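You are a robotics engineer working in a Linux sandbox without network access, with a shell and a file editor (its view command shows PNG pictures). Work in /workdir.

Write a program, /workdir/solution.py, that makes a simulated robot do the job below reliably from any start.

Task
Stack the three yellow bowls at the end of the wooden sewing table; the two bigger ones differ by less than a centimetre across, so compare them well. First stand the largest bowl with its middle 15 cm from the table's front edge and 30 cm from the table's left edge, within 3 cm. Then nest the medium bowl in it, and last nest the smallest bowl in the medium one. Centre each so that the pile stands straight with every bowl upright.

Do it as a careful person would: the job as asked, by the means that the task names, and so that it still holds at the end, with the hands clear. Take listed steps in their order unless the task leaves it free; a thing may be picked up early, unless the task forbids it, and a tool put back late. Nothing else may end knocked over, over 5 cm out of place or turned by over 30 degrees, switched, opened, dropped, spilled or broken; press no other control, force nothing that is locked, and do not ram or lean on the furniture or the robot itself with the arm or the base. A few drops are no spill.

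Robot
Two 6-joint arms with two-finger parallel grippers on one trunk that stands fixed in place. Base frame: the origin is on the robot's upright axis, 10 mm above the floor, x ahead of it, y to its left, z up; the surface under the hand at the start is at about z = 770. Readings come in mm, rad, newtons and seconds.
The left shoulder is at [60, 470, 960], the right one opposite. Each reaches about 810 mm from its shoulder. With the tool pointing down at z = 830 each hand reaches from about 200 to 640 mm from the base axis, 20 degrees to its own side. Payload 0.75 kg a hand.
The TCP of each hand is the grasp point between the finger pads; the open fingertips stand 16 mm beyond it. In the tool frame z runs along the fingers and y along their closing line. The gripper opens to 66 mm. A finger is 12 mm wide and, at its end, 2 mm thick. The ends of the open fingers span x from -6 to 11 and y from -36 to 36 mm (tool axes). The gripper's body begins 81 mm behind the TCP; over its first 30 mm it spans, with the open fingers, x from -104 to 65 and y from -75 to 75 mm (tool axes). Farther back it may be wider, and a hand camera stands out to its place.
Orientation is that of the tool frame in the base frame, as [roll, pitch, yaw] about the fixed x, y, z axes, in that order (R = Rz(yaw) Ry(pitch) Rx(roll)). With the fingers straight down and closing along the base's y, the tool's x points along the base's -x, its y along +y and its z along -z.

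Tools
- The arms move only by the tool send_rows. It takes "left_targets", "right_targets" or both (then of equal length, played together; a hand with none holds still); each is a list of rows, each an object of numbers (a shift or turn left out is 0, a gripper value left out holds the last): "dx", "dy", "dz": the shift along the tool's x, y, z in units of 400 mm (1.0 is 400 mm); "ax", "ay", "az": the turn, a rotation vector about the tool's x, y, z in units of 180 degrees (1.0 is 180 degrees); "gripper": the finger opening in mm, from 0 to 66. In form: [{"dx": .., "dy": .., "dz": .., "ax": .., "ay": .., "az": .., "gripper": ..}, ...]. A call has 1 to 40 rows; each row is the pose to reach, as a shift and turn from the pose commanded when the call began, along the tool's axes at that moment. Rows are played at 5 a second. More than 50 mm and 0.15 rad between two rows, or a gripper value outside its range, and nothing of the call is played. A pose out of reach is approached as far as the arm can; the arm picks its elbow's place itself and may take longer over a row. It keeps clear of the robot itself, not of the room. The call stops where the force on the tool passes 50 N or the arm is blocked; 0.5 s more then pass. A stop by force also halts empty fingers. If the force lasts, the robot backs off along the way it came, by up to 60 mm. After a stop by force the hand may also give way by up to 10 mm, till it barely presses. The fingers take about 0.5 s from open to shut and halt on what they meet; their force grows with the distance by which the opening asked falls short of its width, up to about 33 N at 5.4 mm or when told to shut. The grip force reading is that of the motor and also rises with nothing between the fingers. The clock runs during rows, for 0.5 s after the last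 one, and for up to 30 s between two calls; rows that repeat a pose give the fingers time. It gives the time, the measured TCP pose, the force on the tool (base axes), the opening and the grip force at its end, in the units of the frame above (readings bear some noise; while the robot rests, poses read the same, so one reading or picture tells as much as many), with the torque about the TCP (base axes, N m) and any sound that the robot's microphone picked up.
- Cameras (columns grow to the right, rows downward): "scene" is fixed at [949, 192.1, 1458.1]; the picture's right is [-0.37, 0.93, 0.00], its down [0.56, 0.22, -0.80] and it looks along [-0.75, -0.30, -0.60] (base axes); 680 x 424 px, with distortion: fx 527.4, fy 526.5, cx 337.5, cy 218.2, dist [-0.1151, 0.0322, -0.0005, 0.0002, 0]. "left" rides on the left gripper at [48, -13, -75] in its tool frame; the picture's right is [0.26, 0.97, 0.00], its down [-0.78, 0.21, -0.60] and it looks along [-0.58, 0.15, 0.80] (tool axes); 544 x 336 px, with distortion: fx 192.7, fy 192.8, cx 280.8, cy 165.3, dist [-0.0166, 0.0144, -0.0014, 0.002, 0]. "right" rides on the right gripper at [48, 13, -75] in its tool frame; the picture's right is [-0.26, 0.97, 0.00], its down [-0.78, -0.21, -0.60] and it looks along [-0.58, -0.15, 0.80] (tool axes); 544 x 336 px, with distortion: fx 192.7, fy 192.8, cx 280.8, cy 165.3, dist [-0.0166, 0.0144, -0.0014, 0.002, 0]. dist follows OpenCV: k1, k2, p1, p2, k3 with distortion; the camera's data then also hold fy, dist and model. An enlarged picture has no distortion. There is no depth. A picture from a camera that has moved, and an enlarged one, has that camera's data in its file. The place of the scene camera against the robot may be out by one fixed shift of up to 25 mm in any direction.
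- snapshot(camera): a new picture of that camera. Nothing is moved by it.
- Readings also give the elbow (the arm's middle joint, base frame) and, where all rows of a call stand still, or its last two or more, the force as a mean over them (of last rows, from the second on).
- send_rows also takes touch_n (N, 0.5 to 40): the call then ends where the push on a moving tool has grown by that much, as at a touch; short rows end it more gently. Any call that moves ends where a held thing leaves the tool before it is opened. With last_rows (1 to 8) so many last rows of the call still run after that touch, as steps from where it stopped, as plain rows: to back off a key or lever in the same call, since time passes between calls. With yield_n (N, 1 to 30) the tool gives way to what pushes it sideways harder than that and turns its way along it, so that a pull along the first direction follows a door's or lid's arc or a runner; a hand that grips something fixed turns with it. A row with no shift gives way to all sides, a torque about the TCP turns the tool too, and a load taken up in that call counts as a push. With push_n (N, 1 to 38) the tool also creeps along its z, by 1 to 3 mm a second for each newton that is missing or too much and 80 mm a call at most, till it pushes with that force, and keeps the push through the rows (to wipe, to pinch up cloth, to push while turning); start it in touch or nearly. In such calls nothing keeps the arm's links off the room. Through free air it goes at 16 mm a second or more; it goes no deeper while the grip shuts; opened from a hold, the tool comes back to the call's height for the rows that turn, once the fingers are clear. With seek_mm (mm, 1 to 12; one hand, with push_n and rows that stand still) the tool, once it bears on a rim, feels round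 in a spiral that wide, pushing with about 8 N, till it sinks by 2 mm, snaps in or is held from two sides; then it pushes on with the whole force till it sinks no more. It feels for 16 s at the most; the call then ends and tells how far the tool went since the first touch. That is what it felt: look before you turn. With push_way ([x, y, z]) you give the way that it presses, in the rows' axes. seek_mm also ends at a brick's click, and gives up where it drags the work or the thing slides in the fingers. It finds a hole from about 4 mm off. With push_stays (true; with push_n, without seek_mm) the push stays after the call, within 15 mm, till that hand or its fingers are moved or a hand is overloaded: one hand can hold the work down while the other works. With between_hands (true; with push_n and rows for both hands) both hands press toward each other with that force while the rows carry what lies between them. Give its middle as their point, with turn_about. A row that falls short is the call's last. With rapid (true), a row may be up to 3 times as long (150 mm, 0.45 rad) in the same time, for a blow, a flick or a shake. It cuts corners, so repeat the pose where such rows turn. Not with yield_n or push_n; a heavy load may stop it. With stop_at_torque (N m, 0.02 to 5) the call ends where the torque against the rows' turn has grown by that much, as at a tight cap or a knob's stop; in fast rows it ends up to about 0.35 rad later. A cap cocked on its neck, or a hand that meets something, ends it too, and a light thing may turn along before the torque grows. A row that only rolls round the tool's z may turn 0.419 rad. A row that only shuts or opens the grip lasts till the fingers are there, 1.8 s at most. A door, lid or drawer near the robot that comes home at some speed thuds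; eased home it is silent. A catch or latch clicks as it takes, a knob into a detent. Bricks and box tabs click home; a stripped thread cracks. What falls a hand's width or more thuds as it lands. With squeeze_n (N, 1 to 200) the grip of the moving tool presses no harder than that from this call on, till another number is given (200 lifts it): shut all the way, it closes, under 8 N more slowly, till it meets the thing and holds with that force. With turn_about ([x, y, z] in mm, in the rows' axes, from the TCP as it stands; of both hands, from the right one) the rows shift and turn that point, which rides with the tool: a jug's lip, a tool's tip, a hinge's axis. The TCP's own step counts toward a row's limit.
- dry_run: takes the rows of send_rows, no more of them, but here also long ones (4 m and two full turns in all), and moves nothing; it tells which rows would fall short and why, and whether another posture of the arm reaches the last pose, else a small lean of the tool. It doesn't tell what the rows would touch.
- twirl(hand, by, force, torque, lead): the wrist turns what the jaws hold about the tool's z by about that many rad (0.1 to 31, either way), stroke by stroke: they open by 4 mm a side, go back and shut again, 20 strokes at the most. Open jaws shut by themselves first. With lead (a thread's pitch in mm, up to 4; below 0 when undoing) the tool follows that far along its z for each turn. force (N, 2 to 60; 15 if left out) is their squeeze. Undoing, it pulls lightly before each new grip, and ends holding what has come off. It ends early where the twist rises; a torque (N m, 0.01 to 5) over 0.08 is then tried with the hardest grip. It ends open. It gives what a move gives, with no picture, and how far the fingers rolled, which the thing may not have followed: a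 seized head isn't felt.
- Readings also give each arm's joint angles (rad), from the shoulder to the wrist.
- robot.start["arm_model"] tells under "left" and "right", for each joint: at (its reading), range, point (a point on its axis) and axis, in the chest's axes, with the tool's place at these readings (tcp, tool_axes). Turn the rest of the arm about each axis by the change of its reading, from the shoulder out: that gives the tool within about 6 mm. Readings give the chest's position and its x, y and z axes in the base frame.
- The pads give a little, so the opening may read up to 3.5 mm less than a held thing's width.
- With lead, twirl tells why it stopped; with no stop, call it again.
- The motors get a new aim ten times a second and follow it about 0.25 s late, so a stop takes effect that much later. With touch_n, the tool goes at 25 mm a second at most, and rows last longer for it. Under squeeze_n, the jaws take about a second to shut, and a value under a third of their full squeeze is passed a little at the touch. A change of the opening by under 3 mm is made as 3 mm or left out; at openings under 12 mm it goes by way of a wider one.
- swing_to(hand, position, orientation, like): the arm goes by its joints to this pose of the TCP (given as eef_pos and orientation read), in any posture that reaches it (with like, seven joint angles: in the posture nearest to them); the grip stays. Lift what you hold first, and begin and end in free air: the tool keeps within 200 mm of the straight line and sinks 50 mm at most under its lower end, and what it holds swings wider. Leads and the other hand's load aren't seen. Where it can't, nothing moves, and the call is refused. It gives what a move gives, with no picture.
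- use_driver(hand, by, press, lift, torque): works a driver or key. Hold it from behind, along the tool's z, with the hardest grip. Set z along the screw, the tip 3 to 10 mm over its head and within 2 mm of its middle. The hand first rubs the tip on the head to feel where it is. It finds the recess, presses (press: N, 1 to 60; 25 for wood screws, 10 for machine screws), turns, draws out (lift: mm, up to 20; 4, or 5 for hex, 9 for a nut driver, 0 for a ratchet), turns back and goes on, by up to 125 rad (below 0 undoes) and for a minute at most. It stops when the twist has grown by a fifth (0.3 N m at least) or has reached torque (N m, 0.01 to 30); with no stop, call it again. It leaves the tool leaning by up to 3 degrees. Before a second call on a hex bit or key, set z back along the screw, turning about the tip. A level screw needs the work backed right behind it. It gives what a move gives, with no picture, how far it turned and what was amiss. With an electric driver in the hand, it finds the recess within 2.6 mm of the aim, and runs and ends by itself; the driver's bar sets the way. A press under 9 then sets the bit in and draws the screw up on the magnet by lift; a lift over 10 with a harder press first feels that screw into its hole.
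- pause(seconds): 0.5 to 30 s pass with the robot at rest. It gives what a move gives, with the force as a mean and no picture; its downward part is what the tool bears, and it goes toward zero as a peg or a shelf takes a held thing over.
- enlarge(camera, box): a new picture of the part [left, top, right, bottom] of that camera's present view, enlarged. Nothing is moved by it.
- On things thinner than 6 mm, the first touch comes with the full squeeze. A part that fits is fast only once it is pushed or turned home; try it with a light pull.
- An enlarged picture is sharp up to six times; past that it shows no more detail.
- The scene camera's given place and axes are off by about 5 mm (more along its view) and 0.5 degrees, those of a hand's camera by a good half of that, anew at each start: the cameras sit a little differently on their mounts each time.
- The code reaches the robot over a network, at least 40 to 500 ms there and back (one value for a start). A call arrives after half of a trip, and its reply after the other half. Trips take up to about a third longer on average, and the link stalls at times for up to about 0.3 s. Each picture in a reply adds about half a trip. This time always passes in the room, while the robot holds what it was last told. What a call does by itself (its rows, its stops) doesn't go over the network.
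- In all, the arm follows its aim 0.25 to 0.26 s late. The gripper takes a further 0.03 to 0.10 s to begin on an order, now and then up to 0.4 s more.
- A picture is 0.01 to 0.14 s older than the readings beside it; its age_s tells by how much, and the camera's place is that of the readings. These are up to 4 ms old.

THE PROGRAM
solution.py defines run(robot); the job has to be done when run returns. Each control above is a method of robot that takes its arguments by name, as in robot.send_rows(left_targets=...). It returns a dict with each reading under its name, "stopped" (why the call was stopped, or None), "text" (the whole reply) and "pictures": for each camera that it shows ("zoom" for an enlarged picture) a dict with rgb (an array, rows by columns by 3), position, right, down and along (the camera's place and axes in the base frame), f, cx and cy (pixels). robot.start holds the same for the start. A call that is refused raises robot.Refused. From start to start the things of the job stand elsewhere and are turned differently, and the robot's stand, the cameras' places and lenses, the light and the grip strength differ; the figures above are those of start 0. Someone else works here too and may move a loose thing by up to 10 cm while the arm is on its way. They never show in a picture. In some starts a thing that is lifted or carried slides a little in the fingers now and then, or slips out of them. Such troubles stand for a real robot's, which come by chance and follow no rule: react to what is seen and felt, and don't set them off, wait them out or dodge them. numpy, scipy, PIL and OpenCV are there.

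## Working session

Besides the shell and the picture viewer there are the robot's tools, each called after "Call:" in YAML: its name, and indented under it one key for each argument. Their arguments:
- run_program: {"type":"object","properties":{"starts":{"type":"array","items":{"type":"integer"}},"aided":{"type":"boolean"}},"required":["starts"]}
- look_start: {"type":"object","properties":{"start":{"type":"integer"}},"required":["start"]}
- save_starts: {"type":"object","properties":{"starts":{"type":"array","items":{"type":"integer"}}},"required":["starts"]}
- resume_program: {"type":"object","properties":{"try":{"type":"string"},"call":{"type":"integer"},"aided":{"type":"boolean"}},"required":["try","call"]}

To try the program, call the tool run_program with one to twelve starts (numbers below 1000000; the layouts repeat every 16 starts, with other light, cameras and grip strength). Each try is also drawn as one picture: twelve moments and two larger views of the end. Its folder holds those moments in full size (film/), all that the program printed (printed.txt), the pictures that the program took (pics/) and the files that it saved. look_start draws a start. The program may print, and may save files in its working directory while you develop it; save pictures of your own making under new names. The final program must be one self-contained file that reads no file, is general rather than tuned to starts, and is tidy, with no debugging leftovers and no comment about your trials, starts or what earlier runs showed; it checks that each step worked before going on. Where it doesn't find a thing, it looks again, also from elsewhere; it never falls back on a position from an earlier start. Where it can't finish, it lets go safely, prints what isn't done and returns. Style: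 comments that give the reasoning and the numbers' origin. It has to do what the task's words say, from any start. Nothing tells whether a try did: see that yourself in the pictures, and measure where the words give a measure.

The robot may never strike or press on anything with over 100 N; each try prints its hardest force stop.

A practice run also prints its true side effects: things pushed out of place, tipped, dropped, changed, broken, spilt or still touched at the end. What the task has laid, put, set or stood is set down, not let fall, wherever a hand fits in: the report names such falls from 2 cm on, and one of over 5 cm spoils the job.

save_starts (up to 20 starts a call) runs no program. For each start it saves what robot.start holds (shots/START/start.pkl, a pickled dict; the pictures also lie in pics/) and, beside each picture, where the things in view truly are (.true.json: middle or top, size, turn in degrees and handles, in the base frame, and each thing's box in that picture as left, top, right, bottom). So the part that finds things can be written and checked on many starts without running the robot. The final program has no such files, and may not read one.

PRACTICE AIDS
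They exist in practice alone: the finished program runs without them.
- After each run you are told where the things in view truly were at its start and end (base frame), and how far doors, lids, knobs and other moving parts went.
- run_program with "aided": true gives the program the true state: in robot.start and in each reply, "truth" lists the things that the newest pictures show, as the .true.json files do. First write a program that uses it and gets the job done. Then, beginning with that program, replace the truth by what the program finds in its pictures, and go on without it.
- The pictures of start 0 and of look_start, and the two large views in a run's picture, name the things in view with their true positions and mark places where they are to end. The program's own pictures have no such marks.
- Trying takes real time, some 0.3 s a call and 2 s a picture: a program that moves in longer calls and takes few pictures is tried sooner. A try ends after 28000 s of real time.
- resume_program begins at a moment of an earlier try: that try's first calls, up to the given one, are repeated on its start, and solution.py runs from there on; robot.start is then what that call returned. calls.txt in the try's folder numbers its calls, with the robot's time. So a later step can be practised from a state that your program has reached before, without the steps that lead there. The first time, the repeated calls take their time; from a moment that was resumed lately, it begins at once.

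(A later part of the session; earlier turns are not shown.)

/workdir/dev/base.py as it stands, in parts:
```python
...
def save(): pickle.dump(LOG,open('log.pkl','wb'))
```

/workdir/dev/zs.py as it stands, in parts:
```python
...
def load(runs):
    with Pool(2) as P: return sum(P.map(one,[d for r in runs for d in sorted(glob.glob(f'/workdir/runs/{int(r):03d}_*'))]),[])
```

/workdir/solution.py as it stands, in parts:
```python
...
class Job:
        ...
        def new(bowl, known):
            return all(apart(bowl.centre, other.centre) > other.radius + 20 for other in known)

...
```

View /workdir/dev/edges059.png

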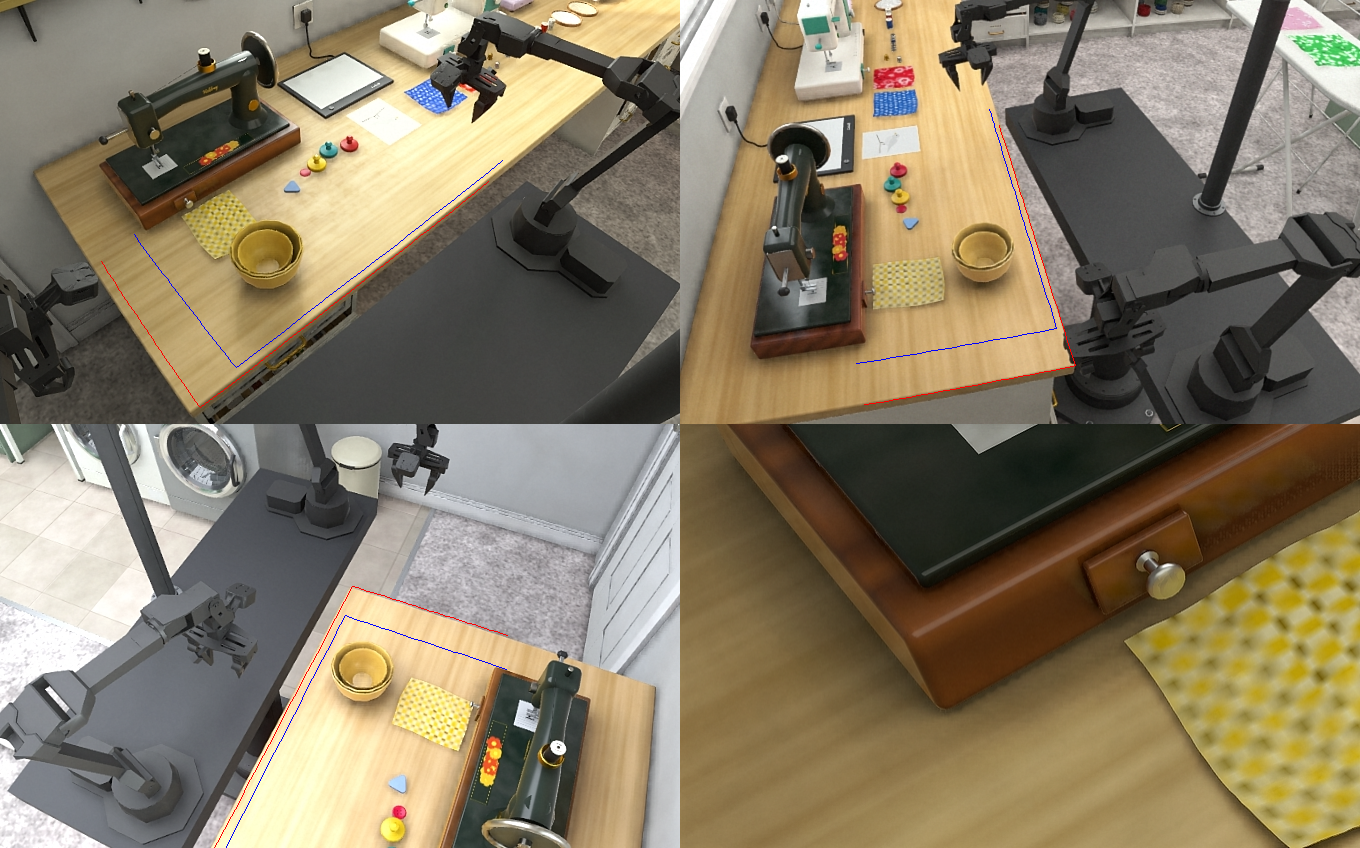

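Call:
run_program:
  starts: [624,625,626,627,628,629,630,631,640,641,642,643]

```text
start 624: the program ran to its end; ended at 139 s after 102 calls; force stops 0; side effects: none; picture: runs/060_start624/film.png
truly, at the start (base frame, mm): large bowl middle [476.0, -225.0, 816.0], turned 89.0 degrees; medium bowl middle [402.0, 156.0, 814.0], turned -141.0 degrees; small bowl middle [315.0, -245.0, 804.0], turned 105.0 degrees; marking chalk middle [567.0, -238.0, 774.0], turned 48.0 degrees; coat button middle [584.0, -298.0, 772.0], turned 112.0 degrees; hem piece middle [587.0, -36.0, 771.0], its own corners [[669.0, -111.0, 771.0], [675.0, 26.0, 771.0], [509.0, 37.0, 771.0], [502.0, -100.0, 772.0]], 100% lying open; pattern weight middle [583.0, -338.0, 789.0], turned 89.0 degrees; presser feet drawer middle [421.0, 26.0, 625.0], slid to 55.1 (shut 0.0, open 328.0)
truly, at the end (base frame, mm): large bowl middle [400.0, -26.0, 816.0], turned 91.0 degrees; sewing table top top [485.0, -1136.0, 770.0], turned -91.0 degrees; medium bowl middle [400.0, -26.0, 823.0], turned -138.0 degrees; small bowl middle [396.0, -27.0, 819.0], turned 67.0 degrees; pattern weight middle [581.0, -458.0, 789.0], turned 89.0 degrees; pattern weight middle [583.0, -338.0, 789.0], turned 89.0 degrees; pattern weight middle [602.0, -399.0, 789.0], turned 89.0 degrees; coat button middle [584.0, -298.0, 772.0], turned 112.0 degrees; marking chalk middle [567.0, -238.0, 774.0], turned 48.0 degrees; tracing sheet middle [597.0, -618.0, 770.0], its own corners [[685.0, -691.0, 770.0], [688.0, -551.0, 770.0], [508.0, -546.0, 770.0], [505.0, -686.0, 771.0]], 100% lying open
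truly, parts that move: presser feet drawer slides from 0 (shut) to 328 (open) mm: 55.1 at the start, 55.1 to 55.1 on the way, 55.1 at the end; hand crank machine crank turns from 0 (shut) to 360 (open) degrees: 0 at the start, 0 to 0 on the way, 0 at the end; hand crank machine bobbin drawer slides from 0 (shut) to 55 (open) mm: 0 at the start, 0 to 0 on the way, 0 at the end
Done: the three bowls stand nested at their place.

start 625: the program ran to its end; ended at 143 s after 103 calls; force stops 0; side effects: none; picture: runs/060_start625/film.png
truly, at the start (base frame, mm): large bowl middle [504.0, -138.0, 832.0], turned 95.0 degrees; medium bowl middle [383.0, 243.0, 830.0], turned -1.0 degrees; small bowl middle [339.0, -162.0, 821.0], turned 122.0 degrees; quilt square middle [663.0, -734.0, 789.0], its own corners [[743.0, -806.0, 790.0], [734.0, -659.0, 789.0], [587.0, -664.0, 789.0], [596.0, -811.0, 789.0]], 100% lying open; hem piece middle [594.0, 63.0, 789.0], its own corners [[683.0, -4.0, 789.0], [675.0, 134.0, 790.0], [508.0, 127.0, 790.0], [516.0, -11.0, 790.0]], 100% lying open
truly, at the end (base frame, mm): large bowl middle [410.0, 49.0, 832.0], turned 92.0 degrees; medium bowl middle [409.0, 49.0, 839.0], turned -9.0 degrees; small bowl middle [410.0, 51.0, 835.0], turned 69.0 degrees
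truly, parts that move: hand crank machine crank turns from 0 (shut) to 360 (open) degrees: 0 at the start, 0 to 0 on the way, 0 at the end; light pad key slides from 0 (shut) to 3 (open) mm: -0 at the start, -0 to -0 on the way, -0 at the end; hand crank machine bobbin drawer slides from 0 (shut) to 55 (open) mm: 0 at the start, 0 to 0 on the way, 0 at the end; zippers drawer slides from 0 (shut) to 328 (open) mm: 57.1 at the start, 57.1 to 57.1 on the way, 57.1 at the end; hand crank machine needle bar slides from 0 (shut) to 24 (open) mm: 0 at the start, 0 to 0 on the way, 0 at the end; hand crank machine foot lever turns from 0 (shut) to 50 (open) degrees: 0 at the start, 0 to 0 on the way, 0 at the end; hand crank machine presser foot slides from 0 (shut) to 13 (open) mm: 0 at the start, 0 to 0 on the way, 0 at the end
Done: the three bowls stand nested at their place.

start 626: the program ran to its end; ended at 225 s after 156 calls; force stops 0; side effects: none; picture: runs/060_start626/film.png
truly, at the start (base frame, mm): large bowl middle [448.0, -263.0, 826.0], turned 88.0 degrees; sewing table top top [451.0, -1173.0, 781.0], turned -92.0 degrees; medium bowl middle [358.0, 126.0, 824.0], turned -3.0 degrees; small bowl middle [299.0, -238.0, 815.0], turned 88.0 degrees; hem piece middle [561.0, -73.0, 782.0], its own corners [[642.0, -150.0, 782.0], [649.0, -12.0, 782.0], [483.0, 0.0, 782.0], [475.0, -138.0, 783.0]], 100% lying open
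truly, at the end (base frame, mm): large bowl middle [376.0, -61.0, 826.0], turned 115.0 degrees; sewing table top top [451.0, -1173.0, 781.0], turned -92.0 degrees; medium bowl middle [376.0, -61.0, 833.0], turned -12.0 degrees; small bowl middle [378.0, -58.0, 829.0], turned 65.0 degrees; pattern weight middle [551.0, -496.0, 800.0], turned 88.0 degrees; pattern weight middle [555.0, -376.0, 800.0], turned 88.0 degrees; pattern weight middle [573.0, -437.0, 800.0], turned 88.0 degrees; coat button middle [556.0, -334.0, 784.0], turned 112.0 degrees; marking chalk middle [539.0, -276.0, 785.0], turned -132.0 degrees; tracing sheet middle [567.0, -656.0, 782.0], its own corners [[654.0, -729.0, 781.0], [659.0, -589.0, 781.0], [479.0, -584.0, 781.0], [475.0, -724.0, 782.0]], 100% lying open
truly, parts that move: hand crank machine crank turns from 0 (shut) to 360 (open) degrees: 0 at the start, 0 to 0 on the way, 0 at the end; presser feet drawer slides from 0 (shut) to 328 (open) mm: 33.3 at the start, 33.3 to 33.3 on the way, 33.3 at the end; hand crank machine bobbin drawer slides from 0 (shut) to 55 (open) mm: 0 at the start, 0 to 0 on the way, 0 at the end; light pad key slides from 0 (shut) to 3 (open) mm: -0 at the start, -0 to -0 on the way, -0 at the end; hand crank machine needle bar slides from 0 (shut) to 24 (open) mm: 0 at the start, 0 to 0 on the way, 0 at the end; hand crank machine feed dog slides from -3 (shut) to 3 (open) mm: 0 at the start, 0 to 0 on the way, 0 at the end; hand crank machine presser foot slides from 0 (shut) to 13 (open) mm: 0 at the start, 0 to 0 on the way, 0 at the end
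Setback: the bowl has slid toward the fingertips.
Setback: the bowl has slid toward the fingertips.
Done: the three bowls stand nested at their place.

start 627: the program ran to its end; ended at 161 s after 102 calls; force stops 0; side effects: none; picture: runs/060_start627/film.png
truly, at the start (base frame, mm): large bowl middle [532.0, -122.0, 818.0], turned 95.0 degrees; medium bowl middle [394.0, 255.0, 816.0], turned 126.0 degrees; small bowl middle [368.0, -194.0, 807.0], turned -148.0 degrees; marking chalk middle [617.0, -121.0, 778.0], turned -126.0 degrees; coat button middle [647.0, -182.0, 777.0], turned 119.0 degrees; pattern weight middle [651.0, -222.0, 793.0], turned 95.0 degrees; hem piece middle [621.0, 79.0, 775.0], its own corners [[711.0, 12.0, 775.0], [702.0, 150.0, 776.0], [535.0, 142.0, 775.0], [544.0, 5.0, 776.0]], 100% lying open
truly, at the end (base frame, mm): large bowl middle [431.0, 68.0, 818.0], turned 93.0 degrees; medium bowl middle [431.0, 68.0, 825.0], turned 119.0 degrees; small bowl middle [433.0, 71.0, 821.0], turned 170.0 degrees; pattern weight middle [661.0, -342.0, 793.0], turned 95.0 degrees
truly, parts that move: hand crank machine crank turns from 0 (shut) to 360 (open) degrees: 0 at the start, 0 to 0 on the way, 0 at the end; hand crank machine bobbin drawer slides from 0 (shut) to 55 (open) mm: 0 at the start, 0 to 0 on the way, 0 at the end; hand crank machine foot lever turns from 0 (shut) to 50 (open) degrees: 0 at the start, 0 to 0 on the way, 0 at the end
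Done: the three bowls stand nested at their place.

start 628: the program ran to its end; ended at 162 s after 109 calls; force stops 0; side effects: none; picture: runs/060_start628/film.png
truly, at the start (base frame, mm): large bowl middle [493.0, -201.0, 833.0], turned 85.0 degrees; medium bowl middle [434.0, 200.0, 831.0], turned -60.0 degrees; small bowl middle [336.0, -181.0, 822.0], turned 3.0 degrees; marking chalk middle [583.0, -219.0, 794.0], turned -135.0 degrees; coat button middle [597.0, -279.0, 792.0], turned -72.0 degrees; pattern weight middle [593.0, -320.0, 809.0], turned 85.0 degrees
truly, at the end (base frame, mm): large bowl middle [425.0, -14.0, 833.0], turned 97.0 degrees; medium bowl middle [425.0, -13.0, 840.0], turned -83.0 degrees; small bowl middle [424.0, -17.0, 836.0], turned -36.0 degrees; pattern weight middle [583.0, -439.0, 809.0], turned 85.0 degrees; pattern weight middle [608.0, -381.0, 809.0], turned 85.0 degrees; pattern weight middle [593.0, -320.0, 809.0], turned 85.0 degrees; tracing sheet middle [589.0, -600.0, 790.0], its own corners [[673.0, -678.0, 790.0], [685.0, -538.0, 790.0], [506.0, -523.0, 790.0], [494.0, -662.0, 790.0]], 100% lying open; coat button middle [597.0, -279.0, 792.0], turned -72.0 degrees; marking chalk middle [583.0, -219.0, 794.0], turned -135.0 degrees
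truly, parts that move: hand crank machine crank turns from 0 (shut) to 360 (open) degrees: 0 at the start, 0 to 0 on the way, 0 at the end; hand crank machine bobbin drawer slides from 0 (shut) to 55 (open) mm: 0 at the start, 0 to 0 on the way, 0 at the end; hand crank machine needle bar slides from 0 (shut) to 24 (open) mm: 0 at the start, 0 to 0 on the way, 0 at the end
Done: the three bowls stand nested at their place.

start 629: the program ran to its end; ended at 131 s after 102 calls; force stops 0; side effects: none; picture: runs/060_start629/film.png
truly, at the start (base frame, mm): large bowl middle [487.0, -152.0, 834.0], turned 91.0 degrees; sewing table top top [534.0, -1061.0, 788.0], turned -89.0 degrees; medium bowl middle [377.0, 230.0, 832.0], turned 109.0 degrees; small bowl middle [322.0, -202.0, 822.0], turned -104.0 degrees; hem piece middle [590.0, 43.0, 789.0], its own corners [[675.0, -30.0, 789.0], [676.0, 108.0, 789.0], [509.0, 112.0, 789.0], [508.0, -25.0, 790.0]], 100% lying open; marking chalk middle [579.0, -161.0, 792.0], turned -129.0 degrees
truly, at the end (base frame, mm): large bowl middle [402.0, 39.0, 834.0], turned 95.0 degrees; sewing table top top [534.0, -1061.0, 788.0], turned -89.0 degrees; medium bowl middle [402.0, 39.0, 841.0], turned 95.0 degrees; small bowl middle [404.0, 43.0, 837.0], turned -137.0 degrees
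truly, parts that move: hand crank machine crank turns from 0 (shut) to 360 (open) degrees: 0 at the start, 0 to 0 on the way, 0 at the end; hand crank machine bobbin drawer slides from 0 (shut) to 55 (open) mm: 0 at the start, 0 to 0 on the way, 0 at the end; zippers drawer slides from 0 (shut) to 328 (open) mm: 30.1 at the start, 30.1 to 30.1 on the way, 30.1 at the end; hand crank machine needle bar slides from 0 (shut) to 24 (open) mm: 0 at the start, 0 to 0 on the way, 0 at the end; hand crank machine foot lever turns from 0 (shut) to 50 (open) degrees: 0 at the start, 0 to 0 on the way, 0 at the end; hand crank machine presser foot slides from 0 (shut) to 13 (open) mm: 0 at the start, 0 to 0 on the way, 0 at the end
Done: the three bowls stand nested at their place.

start 630: the program ran to its end; ended at 189 s after 127 calls; force stops 0; side effects: none; picture: runs/060_start630/film.png
truly, at the start (base frame, mm): large bowl middle [473.0, -211.0, 829.0], turned 84.0 degrees; sewing table top top [402.0, -1118.0, 784.0], turned -96.0 degrees; medium bowl middle [442.0, 195.0, 827.0], turned -168.0 degrees; small bowl middle [322.0, -179.0, 818.0], turned 87.0 degrees; marking chalk middle [562.0, -231.0, 788.0], turned 43.0 degrees; coat button middle [574.0, -292.0, 787.0], turned -73.0 degrees; pattern weight middle [570.0, -332.0, 803.0], turned 84.0 degrees
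truly, at the end (base frame, mm): large bowl middle [407.0, -18.0, 829.0], turned 120.0 degrees; sewing table top top [402.0, -1118.0, 784.0], turned -96.0 degrees; medium bowl middle [407.0, -18.0, 836.0], turned 171.0 degrees; small bowl middle [406.0, -20.0, 832.0], turned 71.0 degrees; pattern weight middle [557.0, -451.0, 803.0], turned 84.0 degrees; pattern weight middle [583.0, -394.0, 803.0], turned 84.0 degrees; pattern weight middle [570.0, -332.0, 803.0], turned 84.0 degrees; tracing sheet middle [559.0, -613.0, 785.0], its own corners [[641.0, -692.0, 785.0], [656.0, -553.0, 785.0], [477.0, -533.0, 785.0], [462.0, -672.0, 785.0]], 100% lying open; coat button middle [574.0, -292.0, 787.0], turned -73.0 degrees; marking chalk middle [562.0, -231.0, 788.0], turned 43.0 degrees
truly, parts that move: hand crank machine crank turns from 0 (shut) to 360 (open) degrees: 0 at the start, 0 to 0 on the way, 0 at the end; hand crank machine bobbin drawer slides from 0 (shut) to 55 (open) mm: 0 at the start, 0 to 0 on the way, 0 at the end; light pad key slides from 0 (shut) to 3 (open) mm: -0 at the start, -0 to -0 on the way, -0 at the end; hand crank machine needle bar slides from 0 (shut) to 24 (open) mm: 0 at the start, 0 to 0 on the way, 0 at the end; hand crank machine presser foot slides from 0 (shut) to 13 (open) mm: 0 at the start, 0 to 0 on the way, 0 at the end; hand crank machine foot lever turns from 0 (shut) to 50 (open) degrees: 0 at the start, 0 to 0 on the way, 0 at the end
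Setback: the bowl is not where it was seen last.
Done: the three bowls stand nested at their place.

start 631: the program ran to its end; ended at 324 s after 202 calls; force stops 0; side effects: none; picture: runs/060_start631/film.png
truly, at the start (base frame, mm): large bowl middle [466.0, -230.0, 818.0], turned 91.0 degrees; medium bowl middle [355.0, 153.0, 816.0], turned -83.0 degrees; small bowl middle [302.0, -246.0, 806.0], turned -70.0 degrees; marking chalk middle [557.0, -239.0, 777.0], turned -130.0 degrees; coat button middle [577.0, -298.0, 775.0], turned 115.0 degrees; pattern weight middle [578.0, -339.0, 792.0], turned 91.0 degrees; pattern weight middle [599.0, -398.0, 792.0], turned 91.0 degrees; hem piece middle [569.0, -36.0, 773.0], its own corners [[654.0, -109.0, 773.0], [655.0, 29.0, 774.0], [488.0, 33.0, 774.0], [487.0, -104.0, 774.0]], 100% lying open; pattern weight middle [580.0, -459.0, 792.0], turned 91.0 degrees
truly, at the end (base frame, mm): large bowl middle [385.0, -43.0, 818.0], turned 114.0 degrees; medium bowl middle [385.0, -43.0, 825.0], turned -91.0 degrees; small bowl middle [386.0, -39.0, 821.0], turned -112.0 degrees; pattern weight middle [580.0, -459.0, 792.0], turned 91.0 degrees; pattern weight middle [578.0, -339.0, 792.0], turned 91.0 degrees; pattern weight middle [599.0, -398.0, 792.0], turned 91.0 degrees; coat button middle [577.0, -298.0, 775.0], turned 115.0 degrees; marking chalk middle [557.0, -239.0, 777.0], turned -130.0 degrees; tracing sheet middle [602.0, -618.0, 773.0], its own corners [[694.0, -687.0, 773.0], [691.0, -547.0, 773.0], [511.0, -550.0, 773.0], [514.0, -690.0, 773.0]], 100% lying open
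truly, parts that move: hand crank machine crank turns from 0 (shut) to 360 (open) degrees: 0 at the start, 0 to 0 on the way, 0 at the end; hand crank machine bobbin drawer slides from 0 (shut) to 55 (open) mm: 0 at the start, 0 to 0 on the way, 0 at the end; hand crank machine feed dog slides from -3 (shut) to 3 (open) mm: 0 at the start, 0 to 0 on the way, 0 at the end; hand crank machine needle bar slides from 0 (shut) to 24 (open) mm: 0 at the start, 0 to 0 on the way, 0 at the end
Setback: the bowl is not in the fingers.
Setback: the bowl is not in the fingers.
Setback: the bowl has slid toward the fingertips.
Done: the three bowls stand nested at their place.

start 640: the program ran to its end; ended at 154 s after 117 calls; force stops 0; side effects: none; picture: runs/060_start640/film.png
truly, at the start (base frame, mm): large bowl middle [476.0, -225.0, 816.0], turned 89.0 degrees; sewing table top top [485.0, -1136.0, 770.0], turned -91.0 degrees; medium bowl middle [402.0, 156.0, 814.0], turned -141.0 degrees; small bowl middle [315.0, -245.0, 804.0], turned 105.0 degrees; marking chalk middle [567.0, -238.0, 774.0], turned 48.0 degrees; pattern weight middle [583.0, -338.0, 789.0], turned 89.0 degrees; coat button middle [584.0, -298.0, 772.0], turned 112.0 degrees; pattern weight middle [602.0, -399.0, 789.0], turned 89.0 degrees; hem piece middle [587.0, -36.0, 771.0], its own corners [[669.0, -111.0, 771.0], [675.0, 26.0, 771.0], [509.0, 37.0, 771.0], [502.0, -100.0, 772.0]], 100% lying open
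truly, at the end (base frame, mm): large bowl middle [401.0, -32.0, 816.0], turned 90.0 degrees; sewing table top top [485.0, -1136.0, 770.0], turned -91.0 degrees; medium bowl middle [401.0, -32.0, 823.0], turned -141.0 degrees; small bowl middle [399.0, -36.0, 819.0], turned 66.0 degrees; pattern weight middle [581.0, -458.0, 789.0], turned 89.0 degrees; pattern weight middle [583.0, -338.0, 789.0], turned 89.0 degrees; pattern weight middle [602.0, -399.0, 789.0], turned 89.0 degrees; coat button middle [584.0, -298.0, 772.0], turned 112.0 degrees; marking chalk middle [567.0, -238.0, 774.0], turned 48.0 degrees; tracing sheet middle [597.0, -618.0, 770.0], its own corners [[685.0, -691.0, 770.0], [688.0, -551.0, 770.0], [508.0, -546.0, 770.0], [505.0, -686.0, 771.0]], 100% lying open
truly, parts that move: presser feet drawer slides from 0 (shut) to 328 (open) mm: 55.1 at the start, 55.1 to 55.1 on the way, 55.1 at the end; hand crank machine crank turns from 0 (shut) to 360 (open) degrees: 0 at the start, 0 to 0 on the way, 0 at the end; light pad key slides from 0 (shut) to 3 (open) mm: -0 at the start, -0 to -0 on the way, -0 at the end; hand crank machine bobbin drawer slides from 0 (shut) to 55 (open) mm: 0 at the start, 0 to 0 on the way, 0 at the end
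Setback: the bowl is not in the fingers.
Done: the three bowls stand nested at their place.

start 641: the program ran to its end; ended at 148 s after 103 calls; force stops 0; side effects: none; picture: runs/060_start641/film.png
truly, at the start (base frame, mm): large bowl middle [504.0, -138.0, 832.0], turned 95.0 degrees; sewing table top top [612.0, -1042.0, 788.0], turned -85.0 degrees; medium bowl middle [383.0, 243.0, 830.0], turned -1.0 degrees; small bowl middle [339.0, -162.0, 821.0], turned 122.0 degrees; hem piece middle [594.0, 63.0, 789.0], its own corners [[683.0, -4.0, 789.0], [675.0, 134.0, 790.0], [508.0, 127.0, 790.0], [516.0, -11.0, 790.0]], 100% lying open; marking chalk middle [596.0, -141.0, 792.0], turned -126.0 degrees
truly, at the end (base frame, mm): large bowl middle [405.0, 52.0, 832.0], turned 97.0 degrees; sewing table top top [612.0, -1042.0, 788.0], turned -85.0 degrees; medium bowl middle [405.0, 52.0, 839.0], turned -6.0 degrees; small bowl middle [407.0, 55.0, 835.0], turned 72.0 degrees; pattern weight middle [634.0, -358.0, 807.0], turned 95.0 degrees; pattern weight middle [648.0, -296.0, 807.0], turned 95.0 degrees; tracing sheet middle [667.0, -516.0, 789.0], its own corners [[763.0, -578.0, 789.0], [751.0, -438.0, 789.0], [572.0, -454.0, 789.0], [584.0, -593.0, 789.0]], 100% lying open; pattern weight middle [623.0, -238.0, 807.0], turned 95.0 degrees
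truly, parts that move: hand crank machine crank turns from 0 (shut) to 360 (open) degrees: 0 at the start, 0 to 0 on the way, 0 at the end; light pad key slides from 0 (shut) to 3 (open) mm: -0 at the start, -0 to -0 on the way, -0 at the end; hand crank machine bobbin drawer slides from 0 (shut) to 55 (open) mm: 0 at the start, 0 to 0 on the way, 0 at the end; zippers drawer slides from 0 (shut) to 328 (open) mm: 57.1 at the start, 57.1 to 57.1 on the way, 57.1 at the end; hand crank machine needle bar slides from 0 (shut) to 24 (open) mm: 0 at the start, 0 to 0 on the way, 0 at the end; hand crank machine foot lever turns from 0 (shut) to 50 (open) degrees: 0 at the start, 0 to 0 on the way, 0 at the end; hand crank machine presser foot slides from 0 (shut) to 13 (open) mm: 0 at the start, 0 to 0 on the way, 0 at the end
Done: the three bowls stand nested at their place.

start 642: the program ran to its end; ended at 245 s after 169 calls; force stops 0; side effects: none; picture: runs/060_start642/film.png
truly, at the start (base frame, mm): large bowl middle [448.0, -263.0, 826.0], turned 88.0 degrees; sewing table top top [451.0, -1173.0, 781.0], turned -92.0 degrees; medium bowl middle [358.0, 126.0, 824.0], turned -3.0 degrees; small bowl middle [299.0, -238.0, 815.0], turned 88.0 degrees; hem piece middle [561.0, -73.0, 782.0], its own corners [[642.0, -150.0, 782.0], [649.0, -12.0, 782.0], [483.0, 0.0, 782.0], [475.0, -138.0, 783.0]], 100% lying open; marking chalk middle [539.0, -276.0, 785.0], turned -132.0 degrees; pattern weight middle [555.0, -376.0, 800.0], turned 88.0 degrees; coat button middle [556.0, -334.0, 784.0], turned 112.0 degrees; presser feet drawer middle [416.0, -12.0, 637.0], slid to 33.3 (shut 0.0, open 328.0)
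truly, at the end (base frame, mm): large bowl middle [372.0, -65.0, 826.0], turned 142.0 degrees; sewing table top top [451.0, -1173.0, 781.0], turned -92.0 degrees; medium bowl middle [372.0, -65.0, 833.0], turned -12.0 degrees; small bowl middle [375.0, -63.0, 829.0], turned 65.0 degrees; pattern weight middle [551.0, -496.0, 800.0], turned 88.0 degrees; pattern weight middle [555.0, -376.0, 800.0], turned 88.0 degrees; pattern weight middle [573.0, -437.0, 800.0], turned 88.0 degrees; coat button middle [556.0, -334.0, 784.0], turned 112.0 degrees; marking chalk middle [539.0, -276.0, 785.0], turned -132.0 degrees; tracing sheet middle [567.0, -656.0, 782.0], its own corners [[654.0, -729.0, 781.0], [659.0, -589.0, 781.0], [479.0, -584.0, 781.0], [475.0, -724.0, 782.0]], 100% lying open
truly, parts that move: presser feet drawer slides from 0 (shut) to 328 (open) mm: 33.3 at the start, 33.3 to 33.3 on the way, 33.3 at the end; hand crank machine crank turns from 0 (shut) to 360 (open) degrees: 0 at the start, 0 to 0 on the way, 0 at the end; hand crank machine bobbin drawer slides from 0 (shut) to 55 (open) mm: 0 at the start, 0 to 0 on the way, 0 at the end; hand crank machine needle bar slides from 0 (shut) to 24 (open) mm: 0 at the start, 0 to 0 on the way, 0 at the end
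Setback: the bowl is not where it was seen last.
Setback: the bowl has slid toward the fingertips.
Done: the three bowls stand nested at their place.

start 643: the program ran to its end; ended at 149 s after 100 calls; force stops 0; side effects: none; picture: runs/060_start643/film.png
truly, at the start (base frame, mm): large bowl middle [532.0, -122.0, 818.0], turned 95.0 degrees; sewing table top top [641.0, -1026.0, 774.0], turned -85.0 degrees; medium bowl middle [394.0, 255.0, 816.0], turned 126.0 degrees; small bowl middle [368.0, -194.0, 807.0], turned -148.0 degrees; marking chalk middle [617.0, -121.0, 778.0], turned -126.0 degrees; coat button middle [647.0, -182.0, 777.0], turned 119.0 degrees; pattern weight middle [651.0, -222.0, 793.0], turned 95.0 degrees; hem piece middle [621.0, 79.0, 775.0], its own corners [[711.0, 12.0, 775.0], [702.0, 150.0, 776.0], [535.0, 142.0, 775.0], [544.0, 5.0, 776.0]], 100% lying open
truly, at the end (base frame, mm): large bowl middle [433.0, 65.0, 818.0], turned 93.0 degrees; sewing table top top [641.0, -1026.0, 774.0], turned -85.0 degrees; medium bowl middle [433.0, 65.0, 825.0], turned 118.0 degrees; small bowl middle [430.0, 64.0, 821.0], turned 165.0 degrees; pattern weight middle [661.0, -342.0, 793.0], turned 95.0 degrees
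truly, parts that move: hand crank machine crank turns from 0 (shut) to 360 (open) degrees: 0 at the start, 0 to 0 on the way, 0 at the end; light pad key slides from 0 (shut) to 3 (open) mm: -0 at the start, -0 to -0 on the way, -0 at the end; hand crank machine bobbin drawer slides from 0 (shut) to 55 (open) mm: 0 at the start, 0 to 0 on the way, 0 at the end; hand crank machine needle bar slides from 0 (shut) to 24 (open) mm: 0 at the start, 0 to 0 on the way, 0 at the end; hand crank machine foot lever turns from 0 (shut) to 50 (open) degrees: 0 at the start, 0 to 0 on the way, 0 at the end; hand crank machine presser foot slides from 0 (shut) to 13 (open) mm: 0 at the start, 0 to 0 on the way, 0 at the end
Done: the three bowls stand nested at their place.
```

```bash
cd /workdir; python3 - <<'E'
import numpy as np,glob,json
from PIL import Image, ImageDraw
R={624:(400,-26),625:(410,49),626:(376,-61),627:(431,68),628:(425,-14),629:(402,39),630:(407,-18),631:(385,-43),640:(401,-32),641:(405,52),642:(372,-65),643:(433,65)}
G={0:(400,-34),1:(408,44),2:(373,-71),3:(431,59),4:(429,-5),5:(404,37),6:(413,-13),7:(382,-42)}
print({s:round(float(np.hypot(*np.subtract(l,G[s%16])))) for s,l in R.items()})
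W,H=400,250
im=Image.new('RGB',(4*W,3*H))
for i,(s,l) in enumerate(R.items()):
    for f in sorted(glob.glob(f'runs/060_start{s}/pics/*zoom*.png'))[::-1]:
        c=json.load(open(f[:-4]+'.json')); d=np.array([*l,830.])-c['position']; z=d@c['along']
        t=Image.open(f); u,v=c['cx']+c['f']*(d@c['right'])/z,c['cy']+c['f']*(d@c['down'])/z
        if .2<u/t.width<.8 and .1<v/t.height<.9: break
    t=t.convert('RGB').resize((W,H)); ImageDraw.Draw(t).text((4,4),f'{s} {f[-12:-4]}',fill='red'); im.paste(t,(i%4*W,i//4*H))
im.save('dev/ends060.png')
E
head -c 600 runs/060_start631/calls.txt; echo; cat dev/t40.py | head -40; cmp solution.py runs/060_start643/solution.py && echo same
```

```text
{624: 8, 625: 5, 626: 10, 627: 9, 628: 10, 629: 3, 630: 8, 631: 3, 640: 2, 641: 9, 642: 6, 643: 6}
1 4.1 s send_rows
2 8.2 s send_rows
3 8.5 s snapshot
4 9.1 s enlarge
5 9.5 s enlarge
6 9.9 s enlarge
7 12.7 s send_rows
8 12.9 s snapshot
9 15.8 s send_rows
10 18.6 s send_rows
11 18.8 s snapshot
12 21.9 s send_rows
13 22.1 s snapshot
14 23.8 s send_rows
15 24.0 s snapshot
16 27.1 s send_rows
17 27.4 s snapshot
18 27.9 s enlarge
19 28.5 s enlarge
20 28.9 s enlarge
21 31.4 s snapshot
22 32.1 s snapshot
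23 32.6 s enlarge
24 33.0 s enlarge
25 33.5 s enlarge
26 34.0 s dry_run
27 36.7 s send_rows
28 37.0 s snapshot
29 39.5 s send_rows
30 39.8 s snapshot
31 41.9 s send_rows
32 42.1 s snapshot
33 44.
import glob,re,sys,numpy as np
num=lambda s:np.array([float(x) for x in re.findall(r'-?\d+\.?\d*',s)])
rows=[]
for f in sorted(glob.glob('/workdir/runs/*/log.txt')):
    d=f.split('/')[3]
    if int(d[:3])<int(sys.argv[1]): continue
    if 'pile.centre[2] + TIP +' not in open(f.replace('log.txt','solution.py')).read(): continue
    T={};rel=None;last='';dep=0
    for l in open(f):
        w=l.split()
        if not w: continue
        if w[0]=='TRUE': T[w[1]]=num(l)
        elif w[0]=='depth': dep=float(w[1])
        elif len(w)>3 and w[3].startswith('release') and 'settle<nest' in last and len(T)==3: rel=dict(T)
        elif w[0]=='stock' and rel:
            if np.linalg.norm(rel['s'][:2]-rel['l'][:2])>50: rows.append((rel['m'][2]-T['l'][2]-7,rel['m'][2]-T['m'][2],dep,rel['m'][3],rel['l'][3],round(np.linalg.norm(T['l'][:2]-rel['l'][:2])),d))
            rel=None
        if len(w)>3 and w[1].startswith('t') and w[0].isdigit(): last=w[3]
print('over seat, fall, depth, m tilt, l tilt, pile shift')
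for r in sorted(rows): print(*[int(x) for x in r[:-1]],r[-1][:3]+':'+r[-1][9:],end=' | ')
same
```

View /workdir/dev/ends060.png

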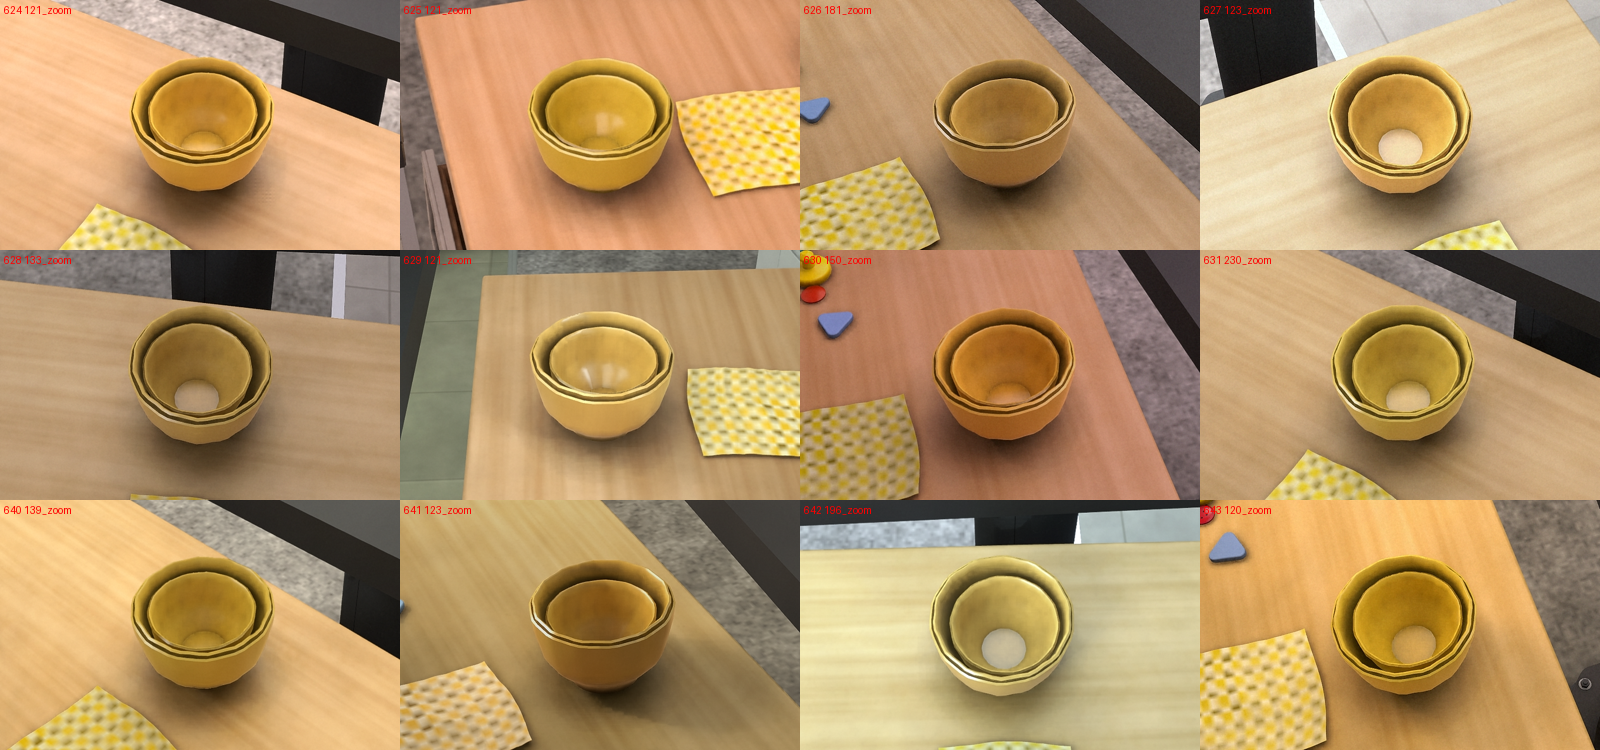

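View /workdir/runs/060_start631/film.png

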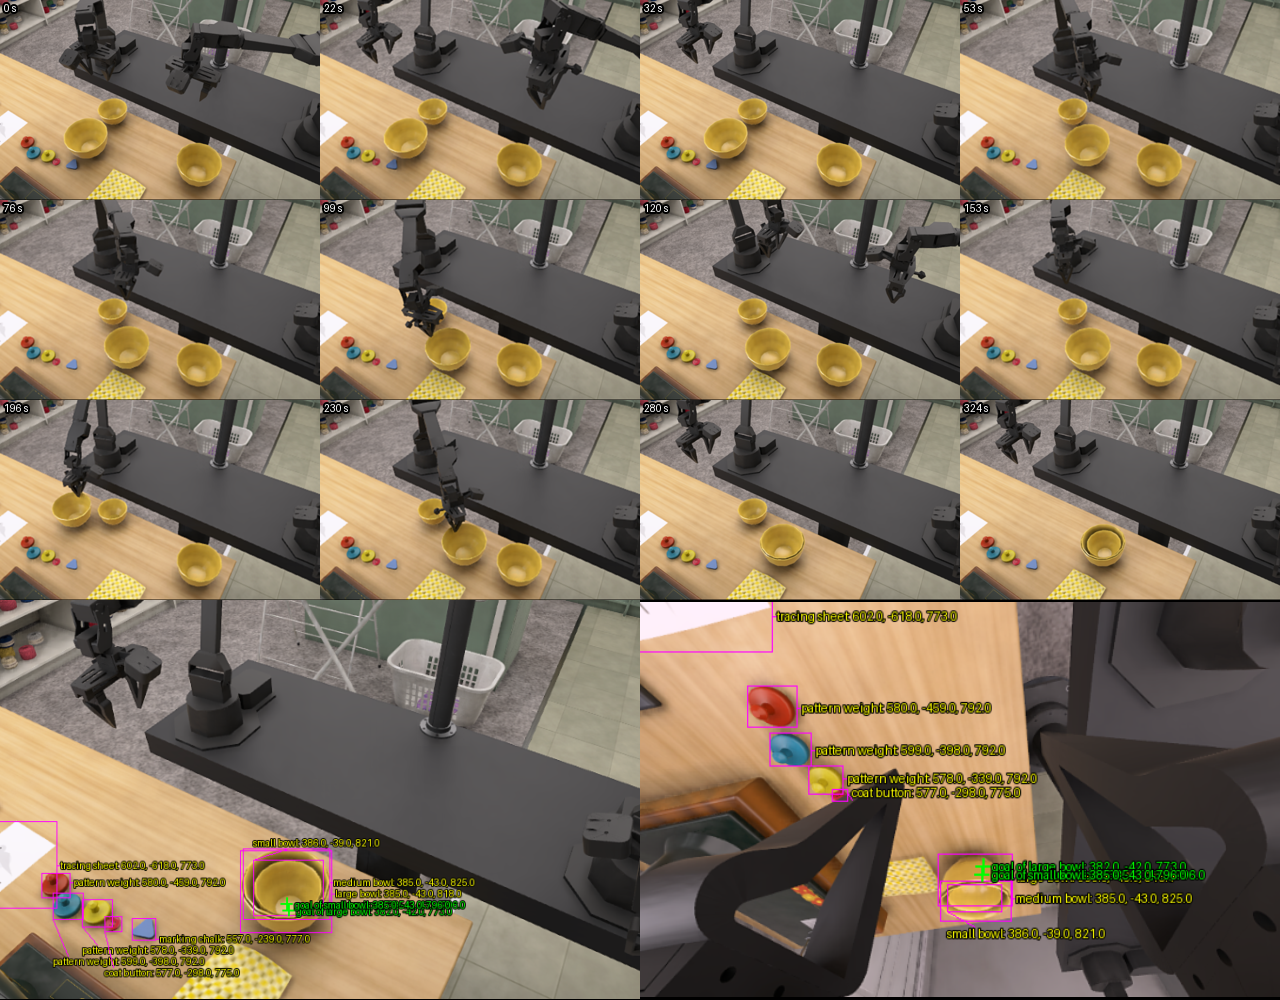

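View /workdir/runs/059_start619/film.png

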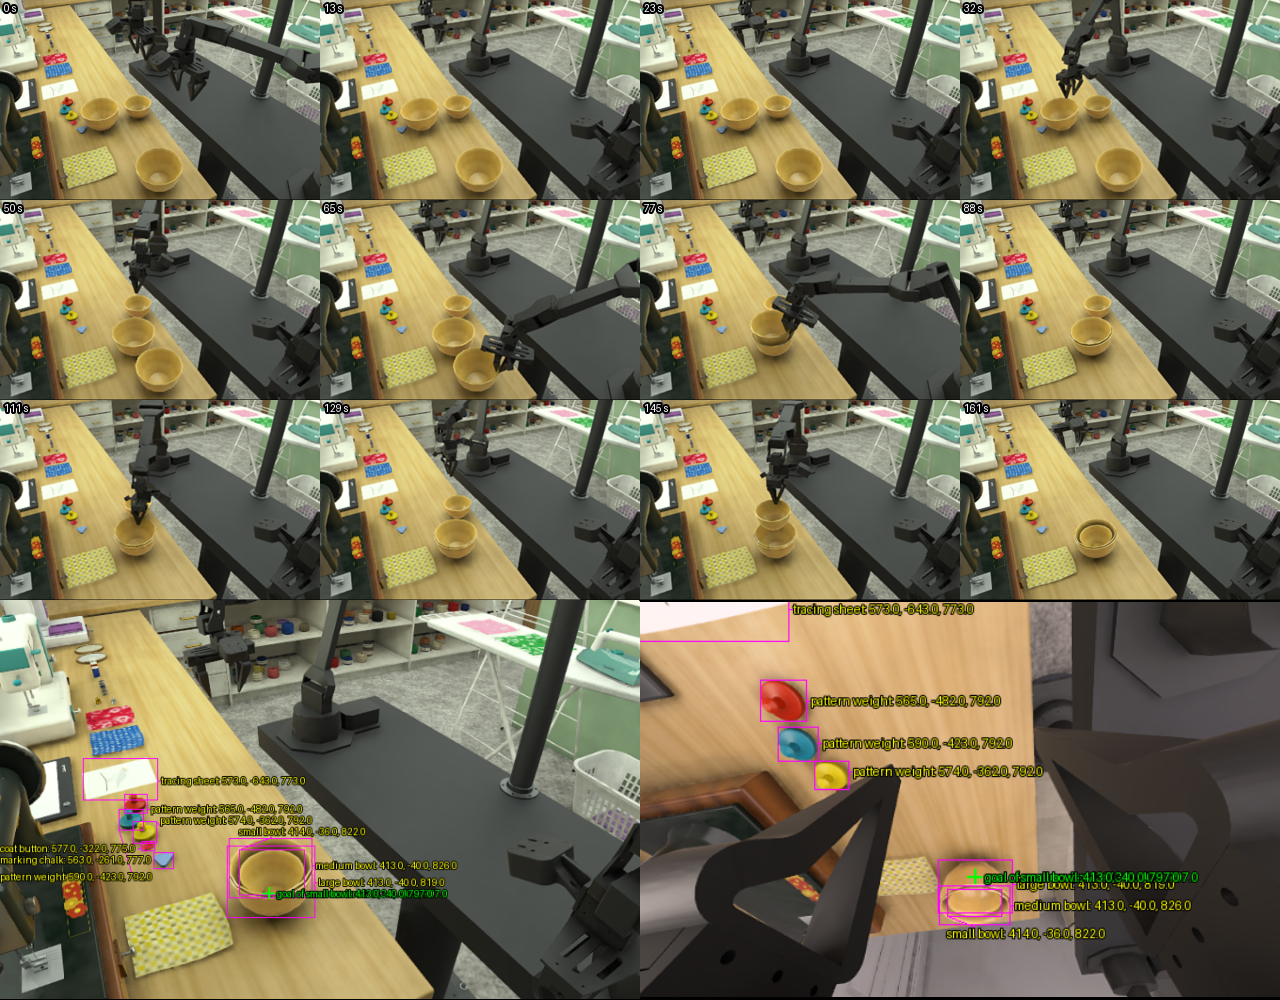

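```bash
cd /workdir; awk '{printf "%s:%s:%s ", $1,$2,substr($4,1,4)}' runs/060_start631/calls.txt; echo; ls runs/060_start631/pics/*.png | xargs -n1 basename | sed 's/.png//' | tr '\n' ' '; cat runs/060_start631/printed.txt
```

```text
1:4.1:send 2:8.2:send 3:8.5:snap 4:9.1:enla 5:9.5:enla 6:9.9:enla 7:12.7:send 8:12.9:snap 9:15.8:send 10:18.6:send 11:18.8:snap 12:21.9:send 13:22.1:snap 14:23.8:send 15:24.0:snap 16:27.1:send 17:27.4:snap 18:27.9:enla 19:28.5:enla 20:28.9:enla 21:31.4:snap 22:32.1:snap 23:32.6:enla 24:33.0:enla 25:33.5:enla 26:34.0:dry_ 27:36.7:send 28:37.0:snap 29:39.5:send 30:39.8:snap 31:41.9:send 32:42.1:snap 33:44.2:send 34:46.0:send 35:46.2:snap 36:46.8:dry_ 37:50.2:send 38:52.6:send 39:56.1:send 40:56.4:snap 41:57.0:enla 42:57.4:enla 43:59.9:enla 44:60.3:dry_ 45:64.1:send 46:64.3:snap 47:66.8:send 48:67.1:snap 49:69.2:send 50:69.5:snap 51:71.6:send 52:73.9:send 53:76.5:send 54:80.0:send 55:80.3:snap 56:80.8:enla 57:81.2:enla 58:83.7:enla 59:84.2:dry_ 60:88.3:send 61:88.6:snap 62:91.1:send 63:91.3:snap 64:93.2:send 65:93.5:snap 66:95.7:send 67:97.4:send 68:97.7:snap 69:99.2:send 70:101.2:send 71:103.5:send 72:105.5:send 73:109.6:send 74:109.8:snap 75:110.4:enla 76:110.8:enla 77:113.7:enla 78:117.0:send 79:120.1:send 80:120.4:snap 81:120.9:enla 82:121.3:enla 83:124.0:enla 84:128.6:send 85:132.9:send 86:133.1:snap 87:133.6:enla 88:134.1:enla 89:136.8:enla 90:137.2:dry_ 91:142.0:send 92:142.2:snap 93:145.5:send 94:149.1:dry_ 95:153.1:send 96:153.3:snap 97:156.1:send 98:159.7:dry_ 99:163.7:send 100:163.9:snap 101:168.0:send 102:171.8:dry_ 103:175.6:send 104:175.8:snap 105:178.2:send 106:178.4:snap 107:180.5:send 108:180.8:snap 109:182.1:send 110:184.2:send 111:186.0:send 112:186.2:snap 113:186.8:dry_ 114:188.5:send 115:192.5:send 116:192.7:snap 117:195.8:send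 118:197.1:send 119:199.7:send 120:202.1:send 121:204.2:send 122:206.0:send 123:206.2:snap 124:206.7:enla 125:207.1:enla 126:207.6:enla 127:208.0:dry_ 128:209.9:send 129:210.2:snap 130:212.6:send 131:212.8:snap 132:214.7:send 133:215.0:snap 134:217.1:send 135:218.8:send 136:219.1:snap 137:219.6:dry_ 138:221.4:send 139:225.3:send 140:225.6:snap 141:228.4:send 142:229.7:send 143:231.7:send 144:234.1:send 145:236.2:send 146:239.8:send 147:240.0:snap 148:240.6:enla 149:241.0:enla 150:243.2:enla 151:243.6:dry_ 152:246.6:send 153:246.8:snap 154:249.2:send 155:249.5:snap 156:251.4:send 157:251.7:snap 158:253.7:send 159:255.5:send 160:255.7:snap 161:258.4:send 162:258.6:snap 163:260.9:send 164:263.4:send 165:263.7:snap 166:265.7:send 167:265.9:snap 168:268.0:send 169:269.7:send 170:271.6:send 171:274.0:send 172:275.8:send 173:280.1:send 174:280.4:snap 175:280.9:enla 176:283.1:enla 177:283.5:dry_ 178:287.6:send 179:287.9:snap 180:290.3:send 181:290.6:snap 182:292.8:send 183:293.0:snap 184:295.1:send 185:296.8:send 186:297.1:snap 187:300.9:send 188:301.2:snap 189:303.4:send 190:306.0:send 191:306.2:snap 192:308.3:send 193:308.6:snap 194:310.6:send 195:312.7:send 196:314.7:send 197:317.0:send 198:319.0:send 199:322.7:send 200:323.0:snap 201:323.5:enla 202:323.9:enla 
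000_left 000_right 000_scene 004_scene 005_zoom 006_zoom 007_zoom 009_right 013_left 016_left 018_left 021_scene 022_zoom 023_zoom 024_zoom 025_scene 026_scene 027_zoom 028_zoom 029_zoom 032_right 035_right 037_right 041_right 047_scene 048_zoom 049_zoom 050_zoom 054_right 056_right 059_right 065_scene 066_zoom 067_zoom 068_zoom 072_right 074_right 076_right 080_right 088_scene 089_zoom 090_zoom 091_zoom 095_scene 096_zoom 097_zoom 098_zoom 102_scene 103_zoom 104_zoom 105_zoom 109_left 114_right 119_right 124_right 126_right 128_right 133_right 137_right 145_scene 146_zoom 147_zoom 148_zoom 151_right 153_right 155_right 159_right 163_right 171_scene 172_zoom 173_zoom 174_zoom 177_left 179_left 181_left 185_left 187_left 190_left 192_left 200_scene 201_zoom 202_zoom 205_right 207_right 209_right 213_right 215_right 218_right 220_right 228_scene 229_zoom 230_zoom Setback: the bowl is not in the fingers.
Setback: the bowl is not in the fingers.
Setback: the bowl has slid toward the fingertips.
Done: the three bowls stand nested at their place.
```

```bash
cd /workdir; python3 - <<'E'
from PIL import Image, ImageDraw
N='041_right 047_scene 065_scene 080_right 088_scene 089_zoom 090_zoom 109_left 114_right 119_right 124_right 133_right 137_right 145_scene 146_zoom 147_zoom'.split()
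W,H=400,250
im=Image.new('RGB',(4*W,4*H))
for i,n in enumerate(N):
    t=Image.open(f'runs/060_start631/pics/{n}.png').convert('RGB').resize((W,H)); ImageDraw.Draw(t).text((4,4),n,fill='red'); im.paste(t,(i%4*W,i//4*H))
im.save('dev/m631.png')
E
```

```text
(no output)
```

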